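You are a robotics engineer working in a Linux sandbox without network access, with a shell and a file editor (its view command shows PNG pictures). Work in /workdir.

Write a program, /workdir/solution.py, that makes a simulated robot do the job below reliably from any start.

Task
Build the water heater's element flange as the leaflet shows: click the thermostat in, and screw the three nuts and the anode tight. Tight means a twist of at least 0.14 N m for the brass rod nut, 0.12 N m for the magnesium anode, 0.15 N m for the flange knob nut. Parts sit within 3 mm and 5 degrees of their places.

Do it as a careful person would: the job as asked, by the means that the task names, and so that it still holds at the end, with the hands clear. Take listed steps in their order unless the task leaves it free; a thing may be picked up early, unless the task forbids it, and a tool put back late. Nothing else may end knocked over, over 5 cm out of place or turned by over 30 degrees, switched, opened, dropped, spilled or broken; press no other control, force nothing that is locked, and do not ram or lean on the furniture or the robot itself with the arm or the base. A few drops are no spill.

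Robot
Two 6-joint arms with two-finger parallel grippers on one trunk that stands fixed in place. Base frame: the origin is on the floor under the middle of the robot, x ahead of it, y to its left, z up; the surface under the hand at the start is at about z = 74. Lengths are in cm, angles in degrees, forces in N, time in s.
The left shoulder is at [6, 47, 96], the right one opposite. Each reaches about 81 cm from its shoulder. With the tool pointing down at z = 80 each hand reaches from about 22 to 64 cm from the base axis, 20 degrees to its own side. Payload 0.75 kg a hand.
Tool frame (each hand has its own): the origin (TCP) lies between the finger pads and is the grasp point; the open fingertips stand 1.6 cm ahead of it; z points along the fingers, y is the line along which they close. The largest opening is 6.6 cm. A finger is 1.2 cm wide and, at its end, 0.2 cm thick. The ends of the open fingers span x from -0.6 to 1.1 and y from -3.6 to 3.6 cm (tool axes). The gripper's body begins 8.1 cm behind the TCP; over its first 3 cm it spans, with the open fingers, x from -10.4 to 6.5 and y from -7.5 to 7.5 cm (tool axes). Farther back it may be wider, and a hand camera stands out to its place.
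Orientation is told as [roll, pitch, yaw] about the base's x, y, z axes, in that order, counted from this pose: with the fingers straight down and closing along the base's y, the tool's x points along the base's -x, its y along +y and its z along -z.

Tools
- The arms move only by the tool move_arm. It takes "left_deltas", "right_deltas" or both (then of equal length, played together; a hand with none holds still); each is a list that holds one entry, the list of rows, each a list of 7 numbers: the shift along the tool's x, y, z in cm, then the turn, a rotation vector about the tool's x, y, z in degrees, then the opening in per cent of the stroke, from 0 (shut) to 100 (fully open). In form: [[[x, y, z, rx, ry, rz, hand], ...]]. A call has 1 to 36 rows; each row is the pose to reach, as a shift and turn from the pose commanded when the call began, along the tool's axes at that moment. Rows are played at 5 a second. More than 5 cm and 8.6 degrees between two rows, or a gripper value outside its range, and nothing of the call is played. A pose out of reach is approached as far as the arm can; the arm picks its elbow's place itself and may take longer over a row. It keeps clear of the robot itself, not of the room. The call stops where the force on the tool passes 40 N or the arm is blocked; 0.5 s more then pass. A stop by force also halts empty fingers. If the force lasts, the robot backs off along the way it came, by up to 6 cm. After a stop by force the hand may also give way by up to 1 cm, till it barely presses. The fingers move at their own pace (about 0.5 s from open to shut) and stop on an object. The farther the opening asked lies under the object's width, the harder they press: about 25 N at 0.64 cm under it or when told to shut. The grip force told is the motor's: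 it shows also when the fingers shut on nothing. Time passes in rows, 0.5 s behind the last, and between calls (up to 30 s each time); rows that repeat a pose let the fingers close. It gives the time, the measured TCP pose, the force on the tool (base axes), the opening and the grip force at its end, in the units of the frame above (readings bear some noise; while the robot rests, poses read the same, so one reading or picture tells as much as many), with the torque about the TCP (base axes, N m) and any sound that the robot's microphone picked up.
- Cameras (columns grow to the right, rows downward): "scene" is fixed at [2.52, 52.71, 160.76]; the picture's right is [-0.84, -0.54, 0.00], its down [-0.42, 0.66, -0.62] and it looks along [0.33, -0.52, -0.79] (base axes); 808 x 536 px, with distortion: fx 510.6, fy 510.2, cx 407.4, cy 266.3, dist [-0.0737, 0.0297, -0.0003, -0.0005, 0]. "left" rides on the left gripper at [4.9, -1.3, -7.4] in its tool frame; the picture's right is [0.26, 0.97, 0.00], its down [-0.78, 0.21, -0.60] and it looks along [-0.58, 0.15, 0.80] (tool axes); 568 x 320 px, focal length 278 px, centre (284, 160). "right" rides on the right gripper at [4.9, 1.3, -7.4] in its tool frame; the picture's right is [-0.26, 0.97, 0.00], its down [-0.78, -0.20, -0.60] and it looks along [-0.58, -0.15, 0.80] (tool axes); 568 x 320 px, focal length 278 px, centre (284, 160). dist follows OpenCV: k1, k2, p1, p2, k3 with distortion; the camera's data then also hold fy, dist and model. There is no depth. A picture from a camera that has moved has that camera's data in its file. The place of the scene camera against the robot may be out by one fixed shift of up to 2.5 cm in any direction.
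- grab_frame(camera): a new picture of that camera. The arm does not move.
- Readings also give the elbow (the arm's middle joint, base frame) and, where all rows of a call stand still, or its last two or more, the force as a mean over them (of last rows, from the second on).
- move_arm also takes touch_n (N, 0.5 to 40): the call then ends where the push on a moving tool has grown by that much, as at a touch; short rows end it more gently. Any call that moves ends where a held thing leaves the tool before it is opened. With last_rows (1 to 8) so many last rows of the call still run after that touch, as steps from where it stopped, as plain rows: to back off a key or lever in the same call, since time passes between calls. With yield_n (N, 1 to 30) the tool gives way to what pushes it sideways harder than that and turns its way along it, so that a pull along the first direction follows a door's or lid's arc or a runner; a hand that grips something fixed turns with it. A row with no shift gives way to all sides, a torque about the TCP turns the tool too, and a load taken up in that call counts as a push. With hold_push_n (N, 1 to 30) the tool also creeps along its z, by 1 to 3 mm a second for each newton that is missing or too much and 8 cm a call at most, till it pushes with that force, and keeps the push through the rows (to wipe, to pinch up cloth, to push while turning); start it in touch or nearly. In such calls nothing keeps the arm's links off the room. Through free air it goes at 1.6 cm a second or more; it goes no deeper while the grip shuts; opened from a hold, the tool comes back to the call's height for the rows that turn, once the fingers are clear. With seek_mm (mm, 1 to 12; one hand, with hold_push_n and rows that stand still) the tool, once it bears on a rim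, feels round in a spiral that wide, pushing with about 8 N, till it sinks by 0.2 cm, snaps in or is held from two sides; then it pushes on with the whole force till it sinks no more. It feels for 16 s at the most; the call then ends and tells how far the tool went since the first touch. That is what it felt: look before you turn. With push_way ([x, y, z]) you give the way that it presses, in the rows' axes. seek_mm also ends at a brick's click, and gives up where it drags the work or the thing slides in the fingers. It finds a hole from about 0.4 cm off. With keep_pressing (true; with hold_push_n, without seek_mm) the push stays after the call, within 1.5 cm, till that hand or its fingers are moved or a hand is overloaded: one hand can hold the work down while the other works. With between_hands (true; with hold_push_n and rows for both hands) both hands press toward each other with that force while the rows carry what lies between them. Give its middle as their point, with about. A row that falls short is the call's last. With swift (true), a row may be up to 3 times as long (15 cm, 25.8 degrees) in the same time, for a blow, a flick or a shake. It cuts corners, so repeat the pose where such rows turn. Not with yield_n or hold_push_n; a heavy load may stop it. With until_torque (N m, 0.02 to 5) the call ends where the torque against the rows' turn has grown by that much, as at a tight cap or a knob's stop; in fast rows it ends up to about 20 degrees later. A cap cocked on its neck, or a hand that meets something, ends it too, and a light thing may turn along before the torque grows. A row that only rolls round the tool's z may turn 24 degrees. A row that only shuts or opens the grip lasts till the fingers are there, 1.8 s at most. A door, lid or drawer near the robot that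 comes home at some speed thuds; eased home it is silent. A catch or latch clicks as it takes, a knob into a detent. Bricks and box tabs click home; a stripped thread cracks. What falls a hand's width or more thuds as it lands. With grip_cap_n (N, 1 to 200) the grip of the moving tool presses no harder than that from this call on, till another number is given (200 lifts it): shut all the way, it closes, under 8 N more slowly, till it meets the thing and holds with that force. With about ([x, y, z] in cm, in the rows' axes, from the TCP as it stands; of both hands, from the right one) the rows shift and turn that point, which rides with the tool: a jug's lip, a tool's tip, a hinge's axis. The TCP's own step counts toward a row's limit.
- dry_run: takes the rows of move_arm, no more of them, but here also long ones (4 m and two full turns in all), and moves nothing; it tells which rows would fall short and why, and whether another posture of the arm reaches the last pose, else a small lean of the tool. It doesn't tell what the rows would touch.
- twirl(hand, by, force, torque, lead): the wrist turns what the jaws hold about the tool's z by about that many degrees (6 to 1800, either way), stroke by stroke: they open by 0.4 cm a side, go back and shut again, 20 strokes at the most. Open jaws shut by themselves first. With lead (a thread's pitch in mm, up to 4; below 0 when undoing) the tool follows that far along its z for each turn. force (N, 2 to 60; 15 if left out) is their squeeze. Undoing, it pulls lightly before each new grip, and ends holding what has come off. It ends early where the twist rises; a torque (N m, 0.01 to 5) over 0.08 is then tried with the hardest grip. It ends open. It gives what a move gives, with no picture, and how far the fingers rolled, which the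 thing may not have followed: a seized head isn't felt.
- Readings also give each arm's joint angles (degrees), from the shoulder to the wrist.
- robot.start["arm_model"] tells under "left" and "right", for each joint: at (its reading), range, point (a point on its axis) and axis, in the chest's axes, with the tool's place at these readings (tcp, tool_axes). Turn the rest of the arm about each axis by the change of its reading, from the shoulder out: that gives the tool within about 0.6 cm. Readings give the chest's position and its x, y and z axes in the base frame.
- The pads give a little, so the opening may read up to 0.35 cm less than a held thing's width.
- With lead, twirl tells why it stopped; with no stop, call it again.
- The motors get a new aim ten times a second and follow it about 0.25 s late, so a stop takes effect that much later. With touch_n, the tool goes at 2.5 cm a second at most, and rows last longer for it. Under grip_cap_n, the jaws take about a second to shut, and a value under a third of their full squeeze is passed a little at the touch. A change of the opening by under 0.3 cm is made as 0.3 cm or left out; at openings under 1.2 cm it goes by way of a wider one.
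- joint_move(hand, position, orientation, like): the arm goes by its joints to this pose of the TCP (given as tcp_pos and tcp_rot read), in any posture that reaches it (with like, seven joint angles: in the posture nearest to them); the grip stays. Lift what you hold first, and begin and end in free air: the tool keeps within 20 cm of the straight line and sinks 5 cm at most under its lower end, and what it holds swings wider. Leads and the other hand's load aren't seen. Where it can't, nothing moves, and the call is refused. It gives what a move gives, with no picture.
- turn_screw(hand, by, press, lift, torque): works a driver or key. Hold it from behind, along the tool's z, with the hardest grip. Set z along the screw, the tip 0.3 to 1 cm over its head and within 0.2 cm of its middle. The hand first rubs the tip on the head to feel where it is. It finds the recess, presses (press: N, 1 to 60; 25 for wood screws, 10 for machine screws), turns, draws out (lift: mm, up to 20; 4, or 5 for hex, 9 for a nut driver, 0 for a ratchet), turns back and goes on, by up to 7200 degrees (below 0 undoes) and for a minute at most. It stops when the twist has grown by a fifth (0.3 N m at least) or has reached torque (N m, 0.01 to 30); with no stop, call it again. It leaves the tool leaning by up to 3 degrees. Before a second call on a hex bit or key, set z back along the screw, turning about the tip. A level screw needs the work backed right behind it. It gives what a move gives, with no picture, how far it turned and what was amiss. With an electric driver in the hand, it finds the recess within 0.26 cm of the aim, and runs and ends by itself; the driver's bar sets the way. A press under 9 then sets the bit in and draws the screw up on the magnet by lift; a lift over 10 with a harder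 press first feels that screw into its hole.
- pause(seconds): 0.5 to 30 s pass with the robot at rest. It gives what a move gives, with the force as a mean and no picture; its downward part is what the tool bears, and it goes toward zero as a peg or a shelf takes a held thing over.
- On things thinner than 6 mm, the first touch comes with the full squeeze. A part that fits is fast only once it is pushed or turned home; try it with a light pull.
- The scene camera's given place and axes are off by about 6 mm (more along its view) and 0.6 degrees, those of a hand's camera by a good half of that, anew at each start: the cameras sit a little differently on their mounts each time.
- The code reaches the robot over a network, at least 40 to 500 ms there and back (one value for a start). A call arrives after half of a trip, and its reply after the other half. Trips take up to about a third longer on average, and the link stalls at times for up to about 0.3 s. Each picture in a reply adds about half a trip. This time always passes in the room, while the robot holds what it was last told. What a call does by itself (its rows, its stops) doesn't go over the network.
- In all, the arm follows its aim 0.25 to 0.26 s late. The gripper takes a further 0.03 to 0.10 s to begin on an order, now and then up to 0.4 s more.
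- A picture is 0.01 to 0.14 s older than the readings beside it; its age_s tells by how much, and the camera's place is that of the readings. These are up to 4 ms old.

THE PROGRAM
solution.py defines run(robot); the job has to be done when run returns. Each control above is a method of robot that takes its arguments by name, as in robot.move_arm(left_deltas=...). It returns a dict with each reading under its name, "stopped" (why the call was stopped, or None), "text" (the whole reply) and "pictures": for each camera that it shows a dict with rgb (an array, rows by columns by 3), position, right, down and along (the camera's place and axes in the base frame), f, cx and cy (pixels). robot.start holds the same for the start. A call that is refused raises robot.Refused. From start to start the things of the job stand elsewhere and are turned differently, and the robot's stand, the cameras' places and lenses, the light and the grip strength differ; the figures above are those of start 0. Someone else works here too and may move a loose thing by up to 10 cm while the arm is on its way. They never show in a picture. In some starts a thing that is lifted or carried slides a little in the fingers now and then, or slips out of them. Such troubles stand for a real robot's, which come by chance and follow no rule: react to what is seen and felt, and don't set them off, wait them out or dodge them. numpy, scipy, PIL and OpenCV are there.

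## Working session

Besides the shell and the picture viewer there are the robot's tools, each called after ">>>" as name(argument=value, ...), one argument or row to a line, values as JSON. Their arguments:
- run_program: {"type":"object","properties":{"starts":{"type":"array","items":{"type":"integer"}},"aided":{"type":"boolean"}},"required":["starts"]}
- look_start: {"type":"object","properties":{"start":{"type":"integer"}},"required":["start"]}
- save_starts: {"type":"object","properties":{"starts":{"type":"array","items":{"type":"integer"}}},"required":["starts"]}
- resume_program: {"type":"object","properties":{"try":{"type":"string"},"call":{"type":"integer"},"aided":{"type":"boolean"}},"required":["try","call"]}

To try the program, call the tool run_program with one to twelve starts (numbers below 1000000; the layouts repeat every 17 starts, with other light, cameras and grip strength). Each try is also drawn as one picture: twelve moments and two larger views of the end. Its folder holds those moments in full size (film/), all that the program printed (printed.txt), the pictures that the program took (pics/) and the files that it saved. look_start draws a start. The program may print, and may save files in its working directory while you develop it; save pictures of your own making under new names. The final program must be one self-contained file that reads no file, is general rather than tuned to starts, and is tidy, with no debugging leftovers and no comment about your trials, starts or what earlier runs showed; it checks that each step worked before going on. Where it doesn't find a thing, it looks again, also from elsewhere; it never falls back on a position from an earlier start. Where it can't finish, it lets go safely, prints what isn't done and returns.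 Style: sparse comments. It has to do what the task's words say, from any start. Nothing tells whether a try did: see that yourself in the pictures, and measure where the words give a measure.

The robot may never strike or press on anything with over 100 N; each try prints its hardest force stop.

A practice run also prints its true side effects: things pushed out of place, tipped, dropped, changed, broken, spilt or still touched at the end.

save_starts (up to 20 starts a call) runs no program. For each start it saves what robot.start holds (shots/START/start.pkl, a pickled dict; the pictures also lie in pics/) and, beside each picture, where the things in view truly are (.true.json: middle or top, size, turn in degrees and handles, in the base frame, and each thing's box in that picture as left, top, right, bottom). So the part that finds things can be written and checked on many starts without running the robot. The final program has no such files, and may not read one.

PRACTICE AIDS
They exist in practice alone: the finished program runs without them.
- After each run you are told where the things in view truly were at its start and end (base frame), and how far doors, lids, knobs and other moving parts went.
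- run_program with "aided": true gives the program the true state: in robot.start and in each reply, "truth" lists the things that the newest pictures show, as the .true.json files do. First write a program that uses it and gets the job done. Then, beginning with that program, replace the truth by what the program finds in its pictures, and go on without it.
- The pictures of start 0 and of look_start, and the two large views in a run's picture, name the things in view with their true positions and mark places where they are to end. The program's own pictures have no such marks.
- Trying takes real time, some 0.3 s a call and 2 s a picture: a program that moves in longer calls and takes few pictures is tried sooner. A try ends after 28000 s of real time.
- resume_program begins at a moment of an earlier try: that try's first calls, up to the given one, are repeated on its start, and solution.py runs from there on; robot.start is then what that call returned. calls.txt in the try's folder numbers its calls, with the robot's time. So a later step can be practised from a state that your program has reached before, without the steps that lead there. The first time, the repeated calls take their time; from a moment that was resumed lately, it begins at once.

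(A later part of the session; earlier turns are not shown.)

```bash
cd /workdir && cat src/00_head.py src/10_arm.py
```

```text
"""Assembles the water heater's element flange in the order of its leaflet.

Lengths are in cm and angles in degrees. The arms are soft and their readings are
off by millimetres and degrees, so every part is steered by fitting its model to
the edges seen in the hand cameras.
"""
import itertools

import cv2
import numpy as np
from scipy.spatial import ConvexHull
from scipy.spatial.distance import cdist
from scipy.spatial.transform import Rotation

UP = np.array([0.0, 0.0, 1.0])
SIDES = ("left", "right")


def vec(*values):
    return np.array(values, float)


def unit(v):
    return v / np.maximum(np.linalg.norm(v, axis=-1, keepdims=True), 1e-9)


def turn(rotvec):
    return Rotation.from_rotvec(rotvec, degrees=True).as_matrix()


def rotvec(R):
    return Rotation.from_matrix(R).as_rotvec(degrees=True)


def rot_z(angle):
    c, s = np.cos(np.radians(angle)), np.sin(np.radians(angle))
    return np.array([[c, -s, 0], [s, c, 0], [0, 0, 1.0]])


def rot_y(angle):
    c, s = np.cos(np.radians(angle)), np.sin(np.radians(angle))
    return np.array([[c, 0, s], [0, 1.0, 0], [-s, 0, c]])


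def wrap(angle, period=360.0):
    return (angle + period / 2) % period - period / 2


def bearing(v):
    return np.degrees(np.arctan2(v[1], v[0]))


class Pose:
    def __init__(self, p=(0, 0, 0), R=None):
        self.p = np.array(p, float)
        self.R = np.eye(3) if R is None else np.array(R, float)

    def __matmul__(self, other):
        return Pose(self.p + self.R @ other.p, self.R @ other.R)

    def __call__(self, points):
        return np.asarray(points, float) @ self.R.T + self.p

    @property
    def inv(self):
        return Pose(-self.R.T @ self.p, self.R.T)

    @property
    def yaw(self):
        return bearing([self.R[0, 0] + self.R[1, 1], self.R[1, 0] - self.R[0, 1]])

    @property
    def lean(self):
        return np.degrees(np.arccos(np.clip(self.R[2, 2], -1, 1)))

    def shifted(self, d):
        return Pose(self.p + d, self.R)

    def turned(self, w, about=None):
        about, R = self.p if about is None else about, turn(w)
        return Pose(about + R @ (self.p - about), R @ self.R)

    def nudged(self, step):
        return Pose(self.p + step[:3], turn(step[3:]) @ self.R)

    def step_to(self, other):
        return np.r_[other.p - self.p, rotvec(other.R @ self.R.T)]

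    def toward(self, other, share):
        return self.nudged(self.step_to(other) * share)


# ---------------------------------------------------------------- the arms

DOWN = np.diag([-1.0, 1.0, -1.0])
UPPER_ARM, FOREARM, WRIST_TO_TCP = vec(5.955, 0, 30.0), 30.0, 19.97
JOINT_LOW, JOINT_HIGH = vec(-165, -95, 32, -160, 12, -165), vec(165, 66, 160, 160, 118, 165)
STIFFNESS, FRICTION = vec(2, 4, 4, 1, 1.8, 0.4), vec(0.15, 0.2, 0.18, 0.27, 0.2, 0.2)  # N m per degree, degrees
FULL_OPENING = 6.6


def tool_turn(heading, tilt):
    """Fingers tipped by tilt from straight down toward the heading, closing level."""
    return rot_z(heading) @ rot_y(-tilt) @ DOWN


class Trouble(Exception):
    """A step went wrong in a way that another attempt may mend."""


class Arm:
    """One arm in the frame of the work, with its errors, sag and friction learnt as it goes."""

    def __init__(self, robot, side):
        self.robot, self.side, self.sign = robot, side, -1 if side == "left" else 1
        self.shoulder = vec(*robot.start["chest position"]) + [6, -47 * self.sign, 0]
        self.base = Pose()
        # Joint offsets, then shift and turn of the stand, then of the camera on its mount.
        self.errors = np.zeros(18)
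        self.spread = np.r_[1.5, 1, 1, 3.5, 1.5, 2.5, 0.6, 0.6, 1.0, 0.4, 0.4, 0.6, [0.06] * 3, [0.15] * 3]
        # For each joint: sag beyond the model's, and the factor on the model's friction.
        self.drag_terms, self.drag_doubt = np.tile([0.0, 1.0], (6, 1)), np.tile(np.diag([0.06, 0.08]), (6, 1, 1))
        self.held, self.load, self.adrift, self.sightings = None, 0.0, True, 0.3
        self.grip, self.grip_cap = FULL_OPENING, 200
        self.read(robot.start)
        self.mount = self.told_mount = self.reading.inv @ camera_pose(robot.start["pictures"][side])
        self.aim, self.way, self.command = self.q, np.zeros(6), self.reading

    def read(self, reply):
        angles = Rotation.from_euler("xyz", reply[self.side + "_tcp_rot"], degrees=True)
        self.reading = Pose(reply[self.side + "_tcp_pos"], angles.as_matrix() @ DOWN)
        self.q = self.angles(self.reading.shifted(-self.shoulder))
        self.opening, self.reply = reply[self.side + "_opening"], reply
        self.twist, self.heard = reply[self.side + "_moment"][2], str(reply.get("heard", ""))

    def links(self, q):
        """Joint axes, elbow, wrist and tool pose, counted from the shoulder."""
        waist = rot_z(self.sign * q[0])
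        elbow, forearm = waist @ rot_y(q[1]) @ UPPER_ARM, waist @ rot_y(q[1] + q[2])
        wrist, hand = elbow + FOREARM * forearm[:, 2], forearm @ rot_z(self.sign * q[3]) @ rot_y(q[4])
        axes = [self.sign * UP, waist[:, 1], waist[:, 1], self.sign * forearm[:, 2], hand[:, 1], self.sign * hand[:, 2]]
        return axes, elbow, wrist, Pose(wrist + WRIST_TO_TCP * hand[:, 2], hand @ rot_z(self.sign * q[5]))

    def angles(self, pose):
        wrist, upper = pose.p - WRIST_TO_TCP * pose.R[:, 2], np.linalg.norm(UPPER_ARM)
        bend = np.arccos(np.clip((wrist @ wrist - upper ** 2 - FOREARM ** 2) / (2 * upper * FOREARM), -1, 1))
        fall = np.arctan2(np.hypot(*wrist[:2]), wrist[2]) - np.arctan2(FOREARM * np.sin(bend), upper + FOREARM * np.cos(bend))
        crank, waist = np.arctan2(UPPER_ARM[0], UPPER_ARM[2]), bearing(wrist)
        M = (rot_z(waist) @ rot_y(np.degrees(fall + bend))).T @ pose.R
        return vec(self.sign * waist, np.degrees(fall - crank), np.degrees(bend + crank), self.sign * bearing(M[:, 2]),
                   np.degrees(np.arccos(np.clip(M[2, 2], -1, 1))), self.sign * bearing([-M[2, 0], M[2, 1]]))

    def calibrate(self, errors):
        self.errors = errors
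        self.stand = self.base.inv @ Pose(self.shoulder + errors[6:9], turn(errors[9:12]))
        self.eye = self.mount @ Pose(errors[12:15], turn(errors[15:]))

    def tool_at(self, q):
        return self.stand @ self.links(q + self.errors[:6])[3]

    @property
    def tool(self):
        return self.tool_at(self.q)

    pose, chain = tool, []  # so that a held part can ride on the arm like on a node

    def solve(self, pose):
        return self.angles(self.stand.inv @ pose) - self.errors[:6]

    def slack(self, q):
        """Degrees by which the joints keep off their limits and off full stretch."""
        return np.minimum(np.asarray(q) - JOINT_LOW, JOINT_HIGH - np.asarray(q)).min()

    def line(self, start, end, about=None):
        """Joint path along a straight line, or on an arc that keeps the point about on one."""
        step = start.step_to(end)
        n = int(max(1, np.linalg.norm(step[:3]) / 1.5, np.linalg.norm(step[3:]) / 4))
        pivot = Pose() if about is None else Pose(start.inv(about))
        return [self.solve((start @ pivot).toward(end @ pivot, k / n) @ pivot.inv) for k in range(1, n + 1)]

    def drag(self, q, push=0.0):
        """Sag and friction of the joints, which grow with the weight of the arm and its load."""
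        axes, elbow, wrist, tool = self.links(q)
        pivots = np.array([0 * elbow, 0 * elbow, elbow, wrist, wrist, wrist])
        lever = (np.array(axes) * np.cross(UP, tool.p - pivots)).sum(1) / 100
        out = np.linalg.norm(wrist[:2]) / 100
        weight = vec(0, 7.6 * (lever[1] - lever[2]) + 7.5 * out, 7.5 * (out - lever[1] + lever[2]), 0, 0, 0) + [0, 3.7, 3.7, 0, 0, 0] * lever
        sag = 0.14 * weight + (self.load - push) * lever / STIFFNESS + self.drag_terms[:, 0]
        return sag, (FRICTION + 0.3 * np.abs(weight + self.load * lever) / STIFFNESS) * self.drag_terms[:, 1]

    def order(self, q, lead=0.0, push=0.0):
        """The pose to command so that the joints come to q."""
        sag, friction = self.drag(q, push)
        return self.links(q - sag + lead * friction)[3].shifted(self.shoulder)

    def lose_track(self):
        self.aim, self.way, self.adrift, self.command = self.q, np.zeros(6), True, self.order(self.q)

    def anchor(self):
        """Gives the arm a known command; a stop leaves it with an unknown one."""
        self.lose_track()
        pose = self.command
        angles = Rotation.from_matrix(pose.R @ DOWN).as_euler("xyz", degrees=True)
        try:
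            self.read(self.robot.joint_move(hand=self.side, position=pose.p.tolist(), orientation=angles.tolist()))
        except self.robot.Refused:
            pass
        self.adrift = False

    def play(self, path, pace=2.5, grip=None, push=0.0, rest=1, free=True, lead=1, **options):
        """Runs through joint positions at pace cm a row, leading each joint by its sag and friction."""
        if self.adrift and free:
            self.anchor()
        stations, since = [], self.aim
        for q in path:
            step = self.links(since)[3].step_to(self.links(q)[3])
            length = max(np.linalg.norm(step[:3]), np.linalg.norm(step[3:]) / 2.2, np.abs(q - since).max() / 3)
            n = int(np.ceil(max(length / pace, 1e-3)))
            stations += [since + (q - since) * k / n for k in range(1, n + 1)]
            since = q
        self.grip = self.grip if grip is None else float(np.clip(grip, 0, FULL_OPENING))
        commands, run = [], np.zeros(6)
        for q in stations:
            move = q - self.aim
            run = np.where(move * run < 0, 0, run) + move
            self.aim, self.way = q, np.clip(self.way + move / 0.04, -1, 1)
            commands.append(self.order(q, lead * self.way))
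        self.send(commands + [self.order(since, lead * self.way, push)] * rest, options)
        if free and not self.load:
            self.learn_drag(np.abs(run) > 1.0)

    def send(self, commands, options):
        poses = []
        for before, pose in zip([self.command] + commands, commands):
            step = before.step_to(pose)
            n = int(max(np.linalg.norm(step[:3]) / 4.8, np.linalg.norm(step[3:]) / 8.4)) + 1
            poses += [before.toward(pose, k / n) for k in range(1, n + 1)]
        for first in range(0, len(poses), 36):
            steps = [self.command.inv @ pose for pose in poses[first:first + 36]]
            rows = [np.r_[s.p, rotvec(s.R), 100 * self.grip / FULL_OPENING].round(4).tolist() for s in steps]
            reply = self.robot.move_arm(**{self.side + "_deltas": [rows]}, **options)
            self.read(reply)
            self.command = poses[first + len(rows) - 1]
            if reply["stopped"]:
                self.lose_track()
                raise Trouble(f"the {self.side} arm stopped: {reply['stopped']}")

    def learn_drag(self, moved):
        """A Kalman step on each moved joint's sag and friction."""
        miss, friction = self.q - self.aim, self.drag(self.aim)[1] / self.drag_terms[:, 1]
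        for j in np.flatnonzero(moved & (np.abs(miss) < 2)):
            P, h = self.drag_doubt[j] + np.diag([0.002, 0.001]), vec(1, -self.way[j] * friction[j])
            gain = P @ h / (h @ P @ h + 0.03 + 0.1 * miss[j] ** 2)
            self.drag_terms[j] = np.clip(self.drag_terms[j] + gain * miss[j], [-1, 0.3], [1, 2])
            self.drag_doubt[j] = P - np.outer(gain, h @ P)

    def glide(self, pose, **options):
        self.play(self.line(self.tool_at(self.aim), pose), **options)

    def slide(self, *offsets, rest=1, **options):
        """Shifts the command through offsets; the robot plays pure shifts more exactly than turns."""
        self.aim = self.solve(self.tool_at(self.aim).shifted(offsets[-1]))
        self.send([self.command.shifted(self.stand.R.T @ d) for d in offsets + offsets[-1:] * rest], options)

    def come_down(self, pose):
        """The last short way down, less what the arm is off by so far."""
        miss = self.tool_at(self.aim).step_to(self.tool)
        self.glide(pose.nudged(-0.7 * miss), pace=0.35)
        high = self.tool.p[2] - pose.p[2]
        if high > 0.2:
            self.slide(-min(high, 0.5) * UP)

    def relax(self):
        """Takes back what the command lies beyond the tool, so that the fingers bear on nothing."""
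        self.play([self.q], free=False, lead=0)

    def settle(self, pose, tolerance=0.04, point=(0, 0, 0), tries=5, sway=0.5):
        """Comes down on a pose again and again, always by the same way, so that friction repeats itself."""
        goal, aside = pose(point), sway * unit(np.cross(UP, pose.p - self.stand.p))
        if np.abs(self.tool.step_to(pose)[3:]).max() > 0.6 or np.linalg.norm(self.tool(point) - goal) > 0.6:
            self.play([self.solve(pose.shifted(2 * UP)), self.solve(pose.shifted(0.3 * UP))], pace=1.2)
        for attempt in range(tries + 1):
            miss = self.tool(point) - goal
            if attempt == tries or attempt and np.linalg.norm(miss * [1, 1, 0.3]) < tolerance:
                return miss
            mend = -miss * (0.5, 1, 0.8, 0.6)[min(attempt, 3)]
            top = mend + 2.4 * UP + aside
            self.slide(top, top, mend + 1.4 * UP, mend + 0.6 * UP, mend + 0.2 * UP, mend)
            self.aim = self.solve(pose)

    def squeeze(self, opening, cap=None):
        """Opens or shuts the fingers while the arm stays as it is."""
        self.grip, options = float(np.clip(opening, 0, FULL_OPENING)), {}
        if cap not in (None, self.grip_cap):
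            self.grip_cap = options["grip_cap_n"] = cap
        self.slide(np.zeros(3), **options)

    def press(self, force, rows=5, **options):
        """Lets the robot push straight down with a force."""
        way = -(self.stand.R @ self.command.R)[2]
        still = [0, 0, 0, 0, 0, 0, 100 * self.grip / FULL_OPENING]
        self.read(self.robot.move_arm(**{self.side + "_deltas": [[still] * rows]}, hold_push_n=force, push_way=way.tolist(), **options))
        self.lose_track()
```

```bash
cd /workdir && cat src/20_fit.py src/25_hand.py
```

```text
# ---------------------------------------------------------------- fitting models to pictures

# Colour mixes that rise toward the inside of a thing; "any" takes every edge.
TONES = {"dark": (-0.33, -0.34, -0.33), "light": (0.33, 0.34, 0.33), "red": (0.9, -1.1, 0.0),
         "blue": (-0.7, -0.3, 1.25), "brass": (0.7, 0.5, -1.6), "any": None}


class Solid:
    """An upright cylinder (r), box (r a pair) or regular prism (sides) of a model."""

    def __init__(self, x, y, z0, z1, r, tone="any", rims="top bottom side", sides=0, phase=0.0, hole=False):
        self.centre, self.z0, self.z1, self.r = vec(x, y), z0, z1, r
        self.tone, self.rims, self.hole = tone, rims.split(), hole
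        self.round = np.isscalar(r) and not sides
        if np.isscalar(r):
            a = np.radians(phase) + np.arange(sides or 20) * 2 * np.pi / (sides or 20)
            self.corners = self.centre + r * np.c_[np.cos(a), np.sin(a)]
        else:
            self.corners = self.centre + vec(*r) * [(1, 1), (-1, 1), (-1, -1), (1, -1)]
        run = np.roll(self.corners, -1, 0) - self.corners
        self.normals = unit(np.c_[run[:, 1], -run[:, 0], 0 * run[:, 0]])
        reach = (self.normals[:, :2] * self.corners).sum(1)
        self.planes = np.r_[np.c_[self.normals, 0.03 - reach], [[0, 0, 1, 0.03 - z1], [0, 0, -1, z0 + 0.03]]]

    def outline(self, eye, gap):
        """Rows of point, tangent, outward direction and rim number of the outline seen from eye."""
        if self.round:
            n = int(np.clip(2 * np.pi * self.r / gap, 10, 120))
            a = np.arange(n) * 2 * np.pi / n
            out = np.c_[np.cos(a), np.sin(a), 0 * a]
            ring = self.centre + self.r * out[:, :2]
            to_eye = eye[:2] - self.centre
            half = np.arccos(min(1.0, self.r / max(np.linalg.norm(to_eye), 1e-6)))
            a = np.arctan2(to_eye[1], to_eye[0]) + vec(-half, half) if half else vec()
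            post_out = np.c_[np.cos(a), np.sin(a), 0 * a]
            posts = self.centre + self.r * post_out[:, :2]
        else:
            ring, out = [], []
            for a, b, normal in zip(self.corners, np.roll(self.corners, -1, 0), self.normals):
                n = max(1, int(np.linalg.norm(b - a) / gap))
                ring += list(a + (b - a) * (np.arange(n)[:, None] + 1) / (n + 1))
                out += [normal] * n
            ring, out = np.array(ring), np.array(out)
            facing = ((eye[:2] - self.corners) * self.normals[:, :2]).sum(1) > 0
            edge = facing != np.roll(facing, 1)
            posts, post_out = self.corners[edge], unit(self.normals + np.roll(self.normals, 1, 0))[edge]
        front = ((eye[:2] - ring) * out[:, :2]).sum(1) > 0
        along = np.cross(UP, out)
        parts = [np.zeros((0, 10))]
        for number, name, z, up in ((0, "top", self.z1, 1), (1, "bottom", self.z0, -1)):
            face_seen = (eye[2] - z) * up > 0
            if self.hole:
                use, outward = np.full(len(ring), face_seen), out
            else:
                use, outward = front != face_seen, out + up * UP
                if name == "top" and "face" in self.rims and face_seen:
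                    use, outward = use | front, out
            if name in self.rims:
                parts.append(np.c_[ring, np.full(len(ring), z), along, outward, np.full(len(ring), number)][use])
        if "side" in self.rims and not self.hole:
            n = max(1, int((self.z1 - self.z0) / gap))
            z = self.z0 + (self.z1 - self.z0) * (np.arange(n) + 1) / (n + 1)
            for post, outward in zip(posts, post_out):
                parts.append(np.c_[np.tile(post, (n, 1)), z, np.tile(np.r_[UP, outward, 2], (n, 1))])
        return np.concatenate(parts)


def crossed(planes, eye, points):
    """Which sight lines from eye to points pass through the convex body with these planes."""
    a = planes[:, :3] @ eye + planes[:, 3]
    slope = (points - eye) @ planes[:, :3].T
    t = -a / np.where(np.abs(slope) < 1e-9, 1e-9, slope)
    enter = np.where(slope <= -1e-9, t, 0).max(1)
    leave = np.where(slope > -1e-9, t, 1).min(1)
    return np.maximum(enter, 0) < np.minimum(leave, 1)


class Node:
    """A camera or thing whose pose is refined; with a parent it rides on that node."""

    def __init__(self, pose, sigma=None, parent=None, solids=(), screens=()):
        self.local, self.parent, self.solids = pose, parent, solids
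        self.prior = pose
        self.info = self.cov = None
        if sigma is not None:
            sigma = np.asarray(sigma, float)
            self.info = np.linalg.inv(sigma) if sigma.ndim == 2 else np.diag(sigma ** -2.0)
        self.screens = [s.planes for s in solids if not s.hole] + list(screens)

    @property
    def pose(self):
        return self.parent.pose @ self.local if self.parent else self.local

    @property
    def chain(self):
        return ([self] if self.info is not None else []) + (self.parent.chain if self.parent else [])

    def local_of(self, pose):
        return self.parent.pose.inv @ pose if self.parent else pose

    def nudge(self, step):
        self.local = self.local_of(self.pose.nudged(step))

    def strain(self):
        return (self.parent.pose @ self.prior if self.parent else self.prior).step_to(self.pose)


def camera_pose(picture):
    axes = np.c_[picture["right"], picture["down"], picture["along"]]
    return Pose(picture["position"], Rotation.from_matrix(axes).as_matrix())


class View:
    def __init__(self, picture, node):
        self.node, self.rgb, self.screens = node, np.asarray(picture["rgb"]), []
        self.focal = vec(picture["f"], picture.get("fy", picture["f"]))
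        self.middle = vec(picture["cx"], picture["cy"]) - 0.5
        self.dist = np.asarray(picture.get("dist", np.zeros(5)), float)
        self.size = vec(*self.rgb.shape[1::-1])
        smooth = cv2.GaussianBlur(self.rgb.astype(np.float32), (0, 0), 0.7)
        self.smooth = smooth * (130.0 / max(np.percentile(smooth[::4, ::4, 1], 70), 40.0))

    def project(self, points):
        c = self.node.pose.inv(points)
        u = c[..., :2] / np.maximum(c[..., 2:], 0.05)
        r2 = np.minimum((u ** 2).sum(-1, keepdims=True), 2.0)
        return u * (1 + self.dist[0] * r2 + self.dist[1] * r2 ** 2) * self.focal + self.middle

    def ray(self, pixels):
        u = d = (np.asarray(pixels, float) - self.middle) / self.focal
        for _ in range(5):
            r2 = (u ** 2).sum(-1, keepdims=True)
            u = d / (1 + self.dist[0] * r2 + self.dist[1] * r2 ** 2)
        return unit(np.concatenate([u, np.ones_like(u[..., :1])], -1)) @ self.node.pose.R.T

    def on_level(self, pixels, z):
        ray, eye = self.ray(pixels), self.node.pose.p
        return eye + ray * (z - eye[2]) / np.minimum(ray[..., 2:], -0.02)

    def sample(self, pixels, image=None):
        flat = pixels.reshape(len(pixels), -1, 2).astype(np.float32)
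        values = cv2.remap(self.smooth if image is None else image, flat, None, cv2.INTER_LINEAR,
                           borderMode=cv2.BORDER_REPLICATE)
        return values.reshape(pixels.shape[:-1] + values.shape[2:])

    def sees(self, points, nodes, border=4):
        pixels, pose = self.project(points), self.node.pose
        seen = ((pixels > border) & (pixels < self.size - 1 - border)).all(1) & (pose.inv(points)[:, 2] > 1)
        for node in nodes:
            if node.screens and seen.any():
                back = node.pose.inv
                eye, local = back(pose.p), back(points[seen])
                seen[seen] = ~np.any([crossed(planes, eye, local) for planes in node.screens], 0)
        return seen


class Edges:
    """The model edges that one view should show."""

    def __init__(self, view, things, screens, spacing=4.0):
        eye, rows = view.node.pose.p, [np.zeros((0, 13))]
        for i, thing in enumerate(things):
            pose = thing.pose
            local_eye = pose.inv(eye)
            for j, solid in enumerate(thing.solids):
                if solid.rims:
                    far = np.linalg.norm(local_eye - np.r_[solid.centre, np.clip(local_eye[2], solid.z0, solid.z1)])
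                    o = solid.outline(local_eye, max(far, 6.0) * spacing / view.focal[0])
                    labels = np.tile([i, j, list(TONES).index(solid.tone)], (len(o), 1))
                    rows.append(np.c_[pose(o[:, :3]), o[:, 3:6] @ pose.R.T, o[:, 6:9] @ pose.R.T, o[:, 9], labels])
        rows = np.concatenate(rows)
        rows = rows[view.sees(rows[:, :3], [*things, *screens, *view.screens])]
        self.view, self.things, self.points, self.outward = view, things, rows[:, :3], rows[:, 6:9]
        self.rim, self.thing, self.solid, self.tone = rows[:, 9:].T.astype(int)
        self.pixels = view.project(self.points)
        self.along = unit(view.project(self.points + 0.01 * rows[:, 3:6]) - self.pixels)
        normal = self.along[:, ::-1] * [1, -1]
        side = ((view.project(self.points + 0.01 * self.outward) - self.pixels) * normal).sum(1)
        self.normal = normal * np.where(side < 0, -1, 1)[:, None]

    def response(self, drop):
        """Edge strength from the fall in colour toward the outside, per sample and its tone."""
        strength = np.linalg.norm(drop, axis=-1) * 0.58
        for number, mix in enumerate(TONES.values()):
            if mix:
                strength[self.tone == number] = drop[self.tone == number] @ np.float32(mix)
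        return strength

    def match(self, reach):
        """Finds the best edge within reach pixels along each normal."""
        self.offset = self.strength = np.zeros(len(self.pixels))
        if not len(self.pixels):
            return self
        s = np.arange(-reach - 1.5, reach + 1.75, 0.5)
        line = self.pixels[:, None] + self.normal[:, None] * s[:, None]
        profile = sum(self.view.sample(line + self.along[:, None] * t) for t in (-1.3, 0, 1.3)) / 3
        r, s = self.response(profile[:, :-2] - profile[:, 2:]), s[1:-1]
        peak = (r[:, 1:-1] >= r[:, :-2]) & (r[:, 1:-1] > r[:, 2:]) & (r[:, 1:-1] > 0)
        value = np.where(peak, r[:, 1:-1] / (np.abs(r[:, 1:-1]) + 6) * np.exp(-(s[1:-1] / (reach + 0.5)) ** 2), 0)
        k, i = value.argmax(1) + 1, np.arange(len(r))
        a, b, c = r[i, k - 1], r[i, k], r[i, k + 1]
        self.offset = s[k] + 0.5 * np.clip(0.5 * (c - a) / np.maximum(2 * b - a - c, 1e-6), -0.5, 0.5)
        self.strength = np.where(value.max(1) > 0, b * b / (b * b + 16), 0)
        return self

    def jacobian(self, nodes):
        """How each sample moves along its normal with the shift and turn of each node."""
        grad = np.stack([((self.view.project(self.points + 0.002 * e) - self.pixels) * self.normal).sum(1) / 0.002
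                         for e in np.eye(3)], 1)
        J = np.zeros((len(grad), 6 * len(nodes)))
        for k, node in enumerate(nodes):
            sign = vec(*[node in thing.chain for thing in self.things])[self.thing] - (node in self.view.node.chain)
            lever = np.radians(np.cross(self.points - node.pose.p, grad))
            J[:, 6 * k:6 * k + 6] = np.c_[grad, lever] * sign[:, None]
        return J

    def support(self, *things):
        """Count and share of the things' samples that lie on an edge."""
        mine = np.isin(self.thing, [self.things.index(thing) for thing in things])
        hits = (self.strength * (np.abs(self.offset) < 1.1))[mine].sum()
        return hits, hits / max(mine.sum(), 1)

    def best_shift(self, reach, rolls=(0,), mask=None):
        """The shift and roll of the samples in the picture that puts most of them on edges."""
        view, use = self.view, np.ones(len(self.pixels), bool) if mask is None else mask
        if use.sum() < 6:
            return np.zeros(2), 0.0, 0.0
        soft = cv2.GaussianBlur(view.smooth, (0, 0), 1.0)
        gx, gy = cv2.Sobel(soft, -1, 1, 0, scale=0.125), cv2.Sobel(soft, -1, 0, 1, scale=0.125)
        steps = np.arange(-reach, reach + 0.1, 2.0 if reach > 14 else 1.0)
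        shifts = np.stack(np.meshgrid(steps, steps), -1).reshape(-1, 2)
        centre, best = self.pixels[use].mean(0), (-1.0, None, None)
        for roll in rolls:
            spin = rot_z(roll)[:2, :2]
            at = ((self.pixels - centre) @ spin.T + centre)[:, None] + shifts
            normal = (self.normal @ spin.T).astype(np.float32)[:, None, None]
            dx, dy = view.sample(at, gx), view.sample(at, gy)
            r = self.response(-dx * normal[..., 0] - dy * normal[..., 1])
            r = np.maximum(r - 0.6 * np.linalg.norm(dx * normal[..., 1] - dy * normal[..., 0], axis=-1), 0)
            score = (r / (r + 3))[use].mean(0) * (1 - 0.15 * (shifts ** 2).sum(1) / reach ** 2)
            if score.max() > best[0]:
                best = (score.max(), shifts[score.argmax()], roll)
        return best[1], best[2], best[0]


def swing_camera(view, things, screens, reach, rolls=(0,)):
    """Turns the camera so that the things' outlines fall roughly on their edges."""
    edges = Edges(view, things, screens, 7.0)
    shift, roll, score = edges.best_shift(reach, rolls)
    if score:
        centre = edges.pixels.mean(0)
        goal = (edges.pixels - centre) @ rot_z(roll)[:2, :2].T + centre + shift
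        swing = Rotation.align_vectors(view.ray(edges.pixels), view.ray(goal))[0]
        view.node.nudge(np.r_[0, 0, 0, swing.as_rotvec(degrees=True)])
    return score


def refine(views, things, screens=(), reaches=(6, 4, 3, 2, 2)):
    """Moves all free nodes till the outlines lie on the pictures' edges; gives the last matches."""
    nodes = list(dict.fromkeys(n for owner in [v.node for v in views] + list(things) for n in owner.chain))
    for reach in reaches:
        found = [Edges(view, things, screens).match(reach) for view in views]
        J = np.concatenate([e.jacobian(nodes) for e in found])
        offset, strength = np.concatenate([e.offset for e in found]), np.concatenate([e.strength for e in found])
        prior = np.zeros((J.shape[1],) * 2)
        for k, node in enumerate(nodes):
            prior[6 * k:6 * k + 6, 6 * k:6 * k + 6] = node.info
        pull, step = prior @ np.concatenate([node.strain() for node in nodes]), np.zeros(J.shape[1])
        for scale in vec(0.8, 0.5, 0.35, 0.25, 0.25) * reach:
            weight = 0.7 * strength / (1 + ((offset - J @ step) / scale) ** 2) ** 2
            H = J.T @ (J * weight[:, None]) + prior
            step = np.linalg.solve(H, J.T @ (weight * offset) - pull)
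        cov = np.linalg.inv(H)
        for k in sorted(range(len(nodes)), key=lambda k: -len(nodes[k].chain)):
            nodes[k].nudge(step[6 * k:6 * k + 6])
            nodes[k].cov = cov[6 * k:6 * k + 6, 6 * k:6 * k + 6]
    return [Edges(view, things, screens).match(2) for view in views]


# ---------------------------------------------------------------- the shape of the hand

# Cross sections of a finger in the tool frame: z, then its span in x and in y from the opening.
FINGER = np.array([(1.7, -0.2, 0.8, 0.0, 0.2), (-1.3, -1.25, 1.4, 0.25, 1.5), (-3.2, -1.9, 2.2, 0.4, 2.3),
                   (-5.6, -2.8, 2.9, 0.5, 2.7), (-8.0, -2.2, 2.2, 0.0, 2.7)])
BODY_BOXES = (((-2.2, 2.2), (-7.5, 7.5), (-10.6, -8.1)), ((-10.4, -2), (-2.2, 2.2), (-14.5, -9.3)),
              ((-3.5, 3), (-3.2, 3.2), (-24, -10)))


class FingerEdge:
    """A straight edge of a finger; it stands in for a solid when the camera is fitted to its hand."""
    tone, rims, hole, centre, z0, z1 = "dark", ["top"], True, vec(0, 0), 0, 0

    def __init__(self, a, b, outward):
        self.a, self.b, self.outward = a, b, outward

    def outline(self, eye, gap):
        n = int(np.linalg.norm(self.b - self.a) / gap)
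        points = self.a + (self.b - self.a) * np.linspace(0.15, 0.85, n)[:, None]
        return np.c_[points, np.tile(np.r_[unit(self.b - self.a), self.outward, 0], (n, 1))]


def finger_edges(opening):
    edges = []
    for flip in (vec(1, 1, 1), vec(1, -1, 1)):
        a, b = vec(-0.21, opening / 2 + 0.03, 1.625) * flip, vec(0.79, opening / 2 + 0.07, 1.71) * flip
        edges += [FingerEdge(a, b, UP), FingerEdge(a, a + vec(-1.05, 0.285, -3) * flip, vec(-1, -1, 0) * flip),
                  FingerEdge(b, b + vec(0.47, 1.19, -2.5) * flip, vec(1, 1, 0) * flip)]
    return edges


def finger_corners(sections, opening, side):
    return [(x, side * (opening / 2 + y), z) for z, x0, x1, y0, y1 in sections for x in (x0, x1) for y in (y0, y1)]


def hand_screens(opening):
    """Convex pieces of the hand that block a camera's sight."""
    pieces = [finger_corners(FINGER[k:k + 2], opening, side) for k in range(3) for side in (1, -1)]
    pieces += [list(itertools.product(*box)) for box in BODY_BOXES]
    return [np.unique(ConvexHull(p).equations.round(4), axis=0) - [0, 0, 0, 0.1] for p in pieces]


def hand_balls(opening, sign):
    """Balls (x, y, z, radius) that fill the hand, fine at the fingertips."""
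    balls = []
    for z in (1.6, 1.1, 0.6, 0.0, -0.7, -1.5, -2.4, -3.4, -4.5, -5.6, -7.0):
        x0, x1, y0, y1 = (np.interp(-z, -FINGER[:, 0], column) for column in FINGER.T[1:])
        r = (y1 - y0) / 2
        for x in np.linspace(x0 + 0.8 * r, x1 - 0.8 * r, 3 if z > -1 else 4):
            balls += [(x, side * (opening / 2 + y0 + r), z, r) for side in (1, -1)]
    balls += [(x, y, -9.3, 1.5) for x in (-1.0, 1.0) for y in np.linspace(-6.4, 6.4, 8)]
    balls += [(-2.3, y, -9.6, 1.3) for y in np.linspace(-4.4, 4.4, 6)]
    balls += [(x, y, z, 1.4) for x, z in ((-4.8, -12.3), (-7.4, -11.9), (-9.3, -11), (-9.7, -12.6), (-7.5, -13.4)) for y in (-0.9, 0.9)]
    balls += [(-0.3, 0, z, 3.2) for z in np.arange(-12, -23, -2.5)]
    return np.array(balls + [(5.8, 1.5 * sign, -8.6, 1.4), (3.6, 1.2 * sign, -9, 0.8)])


def fit_mount(arm, pictures):
    """Finds where the camera truly sits from the open fingers in its pictures."""
    camera = Node(arm.mount, [0.3, 0.3, 0.6, 0.3, 0.3, 0.3])
    views = [View(picture, camera) for picture in pictures]
    for view in views:
        view.smooth = np.clip(view.smooth, 30, 70) * 2
    hand = Node(Pose(), solids=finger_edges(arm.opening))
    found = refine(views, [hand], reaches=(22, 16, 10, 6, 4, 3, 2))
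    if np.mean([edges.support(hand)[1] for edges in found]) > 0.5:
        arm.mount = camera.pose
    else:
        arm.spread[12:15] = 0.4
```

```bash
cd /workdir && cat src/30_parts.py src/40_cell.py
```

```text
# ---------------------------------------------------------------- the parts

# The frame of the work has its origin under the middle of the carrier, on the board.
BOARD_HEIGHT, TABLE = 74.9, -0.9
ROD, SOCKET, BOSS, STUDS = vec(0, 1.2), vec(-3.4, -2.0), vec(1.2, -3.1), (vec(0, 7), vec(0, -7))
PEDESTAL_TOP, ROD_TOP, SHOULDER_TOP, STUD_TOP, BLOCK_HEIGHT = 3.6, 17.8, 3.5, 5.4, 2.6


def post(x, y, r, z0, z1, ring=0.0):
    return (x, y, 0, 0, ring, r, z0, z1)


def slab(x0, x1, y0, y1, z0, z1):
    return ((x0 + x1) / 2, (y0 + y1) / 2, (x1 - x0) / 2, (y1 - y0) / 2, 0, 0, z0, z1)


def bulk_gap(bulk, balls):
    """Distance of each ball from the nearest of some posts, rings and slabs."""
    d = np.abs(balls[:, None, :2] - bulk[:, :2]) - bulk[:, 2:4]
    a = np.linalg.norm(np.maximum(d, 0), axis=-1) + np.minimum(d.max(-1), 0)
    a = np.where(bulk[:, 4] > 0, np.abs(a - bulk[:, 4]), a) - bulk[:, 5]
    b = np.maximum(bulk[:, 6] - balls[:, 2:3], balls[:, 2:3] - bulk[:, 7])
    return (np.hypot(np.maximum(a, 0), np.maximum(b, 0)) + np.minimum(np.maximum(a, b), 0)).min(1) - balls[:, 3]


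FACE = "top bottom side face"
# For each kind: the solids whose edges show, and the bulk that takes up room.
SHAPES = {
    "carrier": ([Solid(0, 0, 0, 0.76, (6, 9), "dark"), Solid(*ROD, 1, 3.4, 2.41, "light", FACE),
                 Solid(*ROD, 3.6, 17.6, 0.276, "any", "top side"),
                 *[Solid(*s, 1, 3.5, 0.8, "any", "side", 6) for s in STUDS],
                 *[Solid(*s, 3.5, 5.2, 0.27, "any", "top side") for s in STUDS],
                 Solid(*SOCKET, 1, 1.48, (1.3, 1.59), "light", "top face"),
                 Solid(*SOCKET, 1, 1.48, (0.99, 1.3), "dark", "top", hole=True)],
                [slab(-6, 6, -9, 9, 0, 1), post(*ROD, 2.45, 1, PEDESTAL_TOP), post(*ROD, 0.3, 1, ROD_TOP),
                 post(*SOCKET, 2, 1, 1.5), *[post(*s, 0.8, 1, 3.5) for s in STUDS],
                 *[post(*s, 0.3, 1, STUD_TOP) for s in STUDS]]),
    "block": ([Solid(0, 0, 0.1, 2.45, 2.3), Solid(0, 0, 0, BLOCK_HEIGHT, 0.4, "dark", "top bottom", hole=True)],
              [post(0, 0, 2.3, 0, BLOCK_HEIGHT)]),
    "nut": ([Solid(0, 0, 0.25, 1.33, 1.17, "brass"), Solid(0, 0, 0, 1.4, 0.31, "dark", "top bottom", hole=True)],
            [post(0, 0, 1.25, 0, 1.4)]),
    "knob": ([Solid(0, 0, 0.3, 2.3, 1.22, "red"), Solid(0, 0, 0, 2.4, 0.42, "dark", "top", hole=True)],
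             [post(0, 0, 1.3, 0, 2.4)]),
    "thermostat": ([Solid(0, 0, 0, 2.15, (0.98, 1.28), "red"), Solid(0, 0, 2.2, 12.4, 0.24, "red", "top side")],
                   [slab(-1, 1, -1.3, 1.3, 0, 2.2), post(0, 0, 0.25, 2.2, 12.5)]),
    "tray": ([Solid(0, 0, 0, 0.63, (1.74, 2.03), "any", FACE)], [slab(-1.75, 1.75, -2.05, 2.05, 0, 0.65)]),
    "flange": ([Solid(0, 0, 0.05, 0.25, 8.17, "blue"), Solid(0, 0, 0.3, 1.18, 4.53, "any", "top face"),
                Solid(*ROD, 1.2, 15.3, 2.64, "any", "top side"), Solid(*SOCKET, 1.2, 10.8, 0.54, "any", "side"),
                Solid(*BOSS, 1.2, 2.3, 0.815, "light", "top face", 6), Solid(*BOSS, 1.2, 2.3, 0.41, "dark", "top", hole=True),
                *[Solid(*s, 0, 0.25, 0.45, "any", "top", hole=True) for s in STUDS]],
               [post(0, 0, 8.15, 0, 0.25), post(0, 0, 4.6, 0, 1.2), post(*ROD, 2.65, 0, 15.6), post(*SOCKET, 0.55, 0, 11.4),
                post(*BOSS, 0.82, 0, 2.3)]),
    "gasket": ([Solid(0, 0, 0, 1.2, 5.58, "dark")], [post(0, 0, 0.47, 0, 1.2, ring=5.13)]),
    "anode": ([Solid(0, 0, 1.5, 18.4, 1.05)], [post(0, 0, 1.05, 0, 18.5)]),
    "cup": ([Solid(0, 0, 0, 4.4, 2.39, "red")], [post(0, 0, 0.6, 0, 4.5, ring=1.8)]),
}


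class Part(Node):
    def __init__(self, kind, pose):
        solids, bulk = SHAPES[kind]
        super().__init__(pose, solids=solids)
        self.kind, self.bulk = kind, np.array(bulk, float)
        self.seated = self.datum = False
        self.height = self.bulk[:, 7].max()
        self.radius = (np.linalg.norm(np.abs(self.bulk[:, :2]) + self.bulk[:, 2:4], axis=1) + self.bulk[:, 4:6].sum(1)).max()

    def put(self, pose, sigma=None, parent=None):
        """Sets the pose and how far a fit may move it; without sigma it is fixed."""
        self.parent = parent
        self.local = self.prior = self.local_of(pose)
        self.info = None if sigma is None else np.diag(np.asarray(sigma, float) ** -2)

    @property
    def middle(self):
        return self.pose([0, 0, self.height / 2])

    def gap(self, balls):
        gaps = np.full(len(balls), 9.0)
        near = np.linalg.norm(balls[:, :3] - self.middle, axis=1) < np.hypot(self.radius, self.height / 2) + 4 + balls[:, 3]
        gaps[near] = bulk_gap(self.bulk, np.c_[self.pose.inv(balls[near, :3]), balls[near, 3]])
        return gaps

    def balls(self):
        """Points on its skin, as balls in its own frame."""
        balls = []
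        for x, y, hx, hy, ring, r, z0, z1 in self.bulk:
            reach = np.hypot(hx, hy) + ring + r
            a = np.linspace(0, 2 * np.pi, int(6 + 3 * reach), endpoint=False)
            for z in np.linspace(z0, z1, int(2 + (z1 - z0) / 3)):
                balls.append(np.c_[x + reach * np.cos(a), y + reach * np.sin(a), 0 * a + z, 0 * a])
        return np.concatenate(balls)


# ---------------------------------------------------------------- the work cell

REST = vec(-10, -40, 135, 0, 80, 0)
CLEAR_SIGHT = vec(-0.69, -0.12, 0.71)  # from the right camera, just past the fingertips


def moved(balls, pose):
    return np.c_[pose(balls[:, :3]), balls[:, 3]]


class Cell:
    """Both arms and all that stands round them: moves clear of things and looks at them."""

    def __init__(self, robot):
        self.robot, self.arms = robot, [Arm(robot, side) for side in SIDES]
        self.carrier = Part("carrier", Pose())
        self.carrier.seated = self.carrier.datum = True
        self.parts = [self.carrier]
        self.random = np.random.default_rng(0)
        for arm in self.arms:
            fit_mount(arm, [robot.start["pictures"][arm.side]])
        # One Kalman filter holds the errors of both arms and the carrier's shift and turn.
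        self.errors = np.zeros(39)
        self.doubt = np.diag(np.r_[self.arms[0].spread, self.arms[1].spread, 2.5, 2.5, 2] ** 2)
        self.set_origin(Pose([48, 0, BOARD_HEIGHT]))

    def calibrate(self, errors):
        base = self.origin.nudged(np.r_[errors[36:38], 0, 0, 0, errors[38]])
        for arm, own in zip(self.arms, (errors[:18], errors[18:36])):
            arm.base = base
            arm.calibrate(own)

    def loosen(self, shift):
        """The carrier stands free and may have crept."""
        self.doubt[36:, 36:] += np.diag(vec(shift, shift, 6 * shift) ** 2)

    def set_origin(self, origin):
        self.origin = origin
        self.calibrate(self.errors)
        front = origin.inv([0, 0, 0])[0]
        board, table = slab(-21, 15, -45, 45, -9, 0), slab(-30, 60, -80, 80, -9, TABLE)
        platform = slab(front - 40, front + 17.7, -70, 70, 2.5, 8.5)
        leaflet = [slab(17.5 + 0.3 * z, 40, -32, 32, z, z + 6) for z in range(-1, 26, 6)]
        walls = [slab(-60, 60, 66, 80, -9, 90), slab(-60, 60, -80, -66, -9, 90)]
        self.ground, self.room = np.array([board, table]), np.array([board, table, platform, *leaflet, *walls])

    def other(self, arm):
        return self.arms[arm is self.arms[0]]

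    def arm_balls(self, arm, q, hand):
        _, elbow, wrist, tool = arm.links(q + arm.errors[:6])
        limbs = np.r_[np.linspace(elbow / 3, elbow, 4), np.linspace(elbow, wrist, 8)[1:]]
        return moved(np.r_[moved(hand, tool), np.c_[limbs, np.full(len(limbs), 3.6)]], arm.stand)

    def gaps(self, arm, path, opening=None, ignore=(), loaded=True):
        """For each joint position, the distance of each ball of the arm (and its load) from the things."""
        hand = hand_balls(arm.grip if opening is None else opening, arm.sign)
        if loaded and arm.held:
            hand = np.r_[moved(arm.held.balls(), arm.held.local), hand]
        balls = np.concatenate([self.arm_balls(arm, q, hand) for q in path])
        gaps = bulk_gap(self.room, balls)
        for part in self.parts:
            if part is not arm.held and part not in ignore:
                gaps = np.minimum(gaps, part.gap(balls))
        return gaps.reshape(len(path), -1)

    def apart(self, arm, path, theirs=None):
        """For each joint position, the distance from the other arm at all of its positions."""
        other = self.other(arm)
        hand, their_hand = hand_balls(FULL_OPENING, arm.sign)[::2], hand_balls(FULL_OPENING, other.sign)[::2]
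        mine = np.concatenate([self.arm_balls(arm, q, hand) for q in path])
        theirs = np.concatenate([self.arm_balls(other, q, their_hand) for q in theirs or [other.aim]])
        return ((cdist(mine[:, :3], theirs[:, :3]) - theirs[:, 3]).min(1) - mine[:, 3]).reshape(len(path), -1).min(1) - 2

    def leg_gap(self, arm, a, b):
        """The least gap on the way from a to b, beyond the gap that its ends allow."""
        n = int(np.abs(b - a).max() / 2.2) + 3
        path = np.linspace(a, b, n)
        gaps = np.c_[self.gaps(arm, path), self.apart(arm, path)]
        ends = np.minimum(gaps[0] + 0.3 * np.arange(n)[:, None], gaps[-1] + 0.3 * np.arange(n)[::-1, None])
        return (gaps - np.minimum(0.8 * ends - 0.1, 2.0)).min()

    def route(self, arm, goal):
        """Corners of a way to a joint position, over or round whatever is there."""
        def detours(q):
            tool = arm.tool_at(q)
            poses = [tool.shifted(h * UP - back * tool.R[:, 2]) for h, back in ((5, 0), (2, 6), (12, 0), (12, 7), (22, 2), (24, 9))]
            found = [np.clip(arm.solve(pose), JOINT_LOW, JOINT_HIGH) for pose in poses]
            return [q] + [v for v in found if np.abs(v - q).max() < 75 and self.gaps(arm, [v]).min() > 1.5]

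        if self.leg_gap(arm, arm.aim, goal) >= 0:
            return [goal]
        outs = [v for v in detours(arm.aim) if self.leg_gap(arm, arm.aim, v) >= 0]
        ins = [v for v in detours(goal) if self.leg_gap(arm, v, goal) >= 0]
        middles = [[], *[[v] for v in (REST, (REST + goal) / 2 - [0, 15, 0, 0, 0, 0], REST + [35, 0, -20, 0, 10, 0])]]
        routes = [[arm.aim, a, *m, b, goal] for a in outs for b in ins for m in middles[:1 if arm.held else 4]]
        routes.sort(key=lambda r: np.linalg.norm(np.diff(r, axis=0) * [1, 1, 1, 0.3, 0.3, 0.2], axis=1).sum())
        for route in routes:
            if all(self.leg_gap(arm, a, b) >= 0 for a, b in zip(route[1:-2], route[2:-1])):
                return [q for a, b in zip(route[:-2], route[1:-1]) if np.abs(b - a).max() > 0.01 for q in (b, b)] + [goal]

    def make_way(self, arm, path):
        other = self.other(arm)
        if not other.held and self.apart(arm, path).min() < 1.5:
            self.travel(other, REST)

    def travel(self, arm, goal, grip=None):
        other = self.other(arm)
        if goal is not REST:
            self.make_way(arm, [goal])
        route = self.route(arm, goal)
        if route is None and goal is not REST and not other.held:
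            self.travel(other, REST)
            route = self.route(arm, goal)
        if route is None:
            raise Trouble(f"no free way for the {arm.side} arm")
        if np.abs(goal - arm.aim).max() > 0.01:
            arm.play(route, pace=2.5 if arm.held else 3.5)
        if grip not in (None, arm.grip):
            arm.squeeze(grip)

    def view_pose(self, arm, point, heading, tilt, distance):
        R = tool_turn(heading, tilt)
        return Pose(point - R @ (unit(CLEAR_SIGHT * [1, arm.sign, 1]) * distance + arm.eye.p), R)

    def hand_node(self, arm):
        return Node(arm.tool, screens=hand_screens(arm.opening))

    def snap(self, arm):
        """A picture with its camera placed by the arm's model."""
        picture = self.robot.grab_frame(camera=arm.side)["pictures"][arm.side]
        arm.q = arm.angles((camera_pose(picture) @ arm.told_mount.inv).shifted(-arm.shoulder))
        view = View(picture, Node(arm.tool @ arm.eye))
        view.arm, view.q, view.opening = arm, arm.q, arm.opening
        view.others = [self.hand_node(self.other(arm))]
        view.hand = Node(arm.eye.inv, parent=view.node, screens=hand_screens(arm.opening))
        return view

    def screens(self, view, things):
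        return [part for part in self.parts if part not in things] + [view.hand] + view.others

    def camera_model(self, view):
        """Pose of the view's camera by the arm's model, and its change with each of the arm's errors."""
        arm, J = view.arm, np.zeros((6, 39))
        pose = arm.tool_at(view.q) @ arm.eye
        for k in [*(np.arange(18) + 18 * self.arms.index(arm)), 36, 37, 38]:
            self.calibrate(self.errors + 0.01 * np.eye(39)[k])
            J[:, k] = pose.step_to(arm.tool_at(view.q) @ arm.eye) / 0.01
        self.calibrate(self.errors)
        return pose, J

    def learn_from(self, view, reach=0):
        """Fits the camera to the seated parts and takes the result into the arm's model."""
        pose, J = self.camera_model(view)
        spread = J @ self.doubt @ J.T + np.diag(vec(0.035, 0.035, 0.035, 0.1, 0.1, 0.1) ** 2)
        node, things = view.node, [part for part in self.parts if part.datum]
        screens = self.screens(view, things)
        node.local, node.prior, node.info = pose, pose, np.linalg.inv(spread)
        if reach:
            swing_camera(view, things, screens, reach, (-4, 0, 4))
        edges = refine([view], things, screens, (10, 8, 6, 4, 3, 2) if reach else (5, 3, 2, 2))[0]
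        hits, share = edges.support(*things)
        miss = pose.step_to(node.pose)
        locked = hits > 20 and share > 0.55 and miss @ node.info @ miss < 60
        if locked:
            gain = self.doubt @ J.T @ node.info
            self.doubt = self.doubt - gain @ (spread - node.cov) @ gain.T
            self.errors = self.errors + gain @ miss
            self.calibrate(self.errors)
        else:
            node.local = pose
        node.info = None
        view.score = hits, share, miss
        return locked

    def look(self, arm):
        view = self.snap(arm)
        self.learn_from(view)
        view.screens = [view.hand] + view.others
        return view

    def fit(self, part, views, sigma, reaches=(10, 7, 5, 3, 2)):
        """Moves the part onto its outline in the views; gives count and share of the edges found."""
        part.put(part.pose, sigma, part.parent)
        found = refine(views, [part], [other for other in self.parts if other is not part], reaches)
        part.put(part.pose, None, part.parent)
        hits = sum(edges.support(part)[0] for edges in found)
        self.found = found
        return hits, hits / max(1, sum(len(edges.pixels) for edges in found))

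    def in_sight(self, arm, q, points, ignore=()):
        """The share of the points that the arm's camera would see from q."""
        eye, hidden = (arm.tool_at(q) @ arm.eye).p, np.zeros(len(points), bool)
        for node in [part for part in self.parts if part not in ignore] + [self.hand_node(self.other(arm))]:
            back = node.pose.inv
            hidden |= np.any([crossed(planes, back(eye), back(points)) for planes in node.screens], 0)
        return 1 - hidden.mean()

    def find_view(self, arm, part, point, heading, tilt, distance, theirs=None):
        """Joint position nearest to the wished view from which the point of the part shows."""
        wishes = itertools.product((0, 12, -12, 25, -25, 40, -40, 60, -60), (0, 8, -8, 16, -16, 25, -25, 35), (0, 2.5, 5, 9, 14))
        marks = point + np.r_[np.eye(3), -np.eye(3)] * 0.6
        for dh, dt, dd in sorted(wishes, key=lambda w: abs(w[0]) / 12 + abs(w[1]) / 12 + w[2] / 2.5):
            q = arm.solve(self.view_pose(arm, point, heading + dh, tilt + dt, distance + dd))
            if (arm.slack(q) > 0 and self.gaps(arm, [q], FULL_OPENING).min() > 1.5
                    and (not theirs or self.apart(arm, [q], theirs)[0] > 1.6) and self.in_sight(arm, q, marks, [part]) > 0.6):
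                return q
        raise Trouble(f"the {arm.side} camera cannot get a view of the {part.kind}")
```

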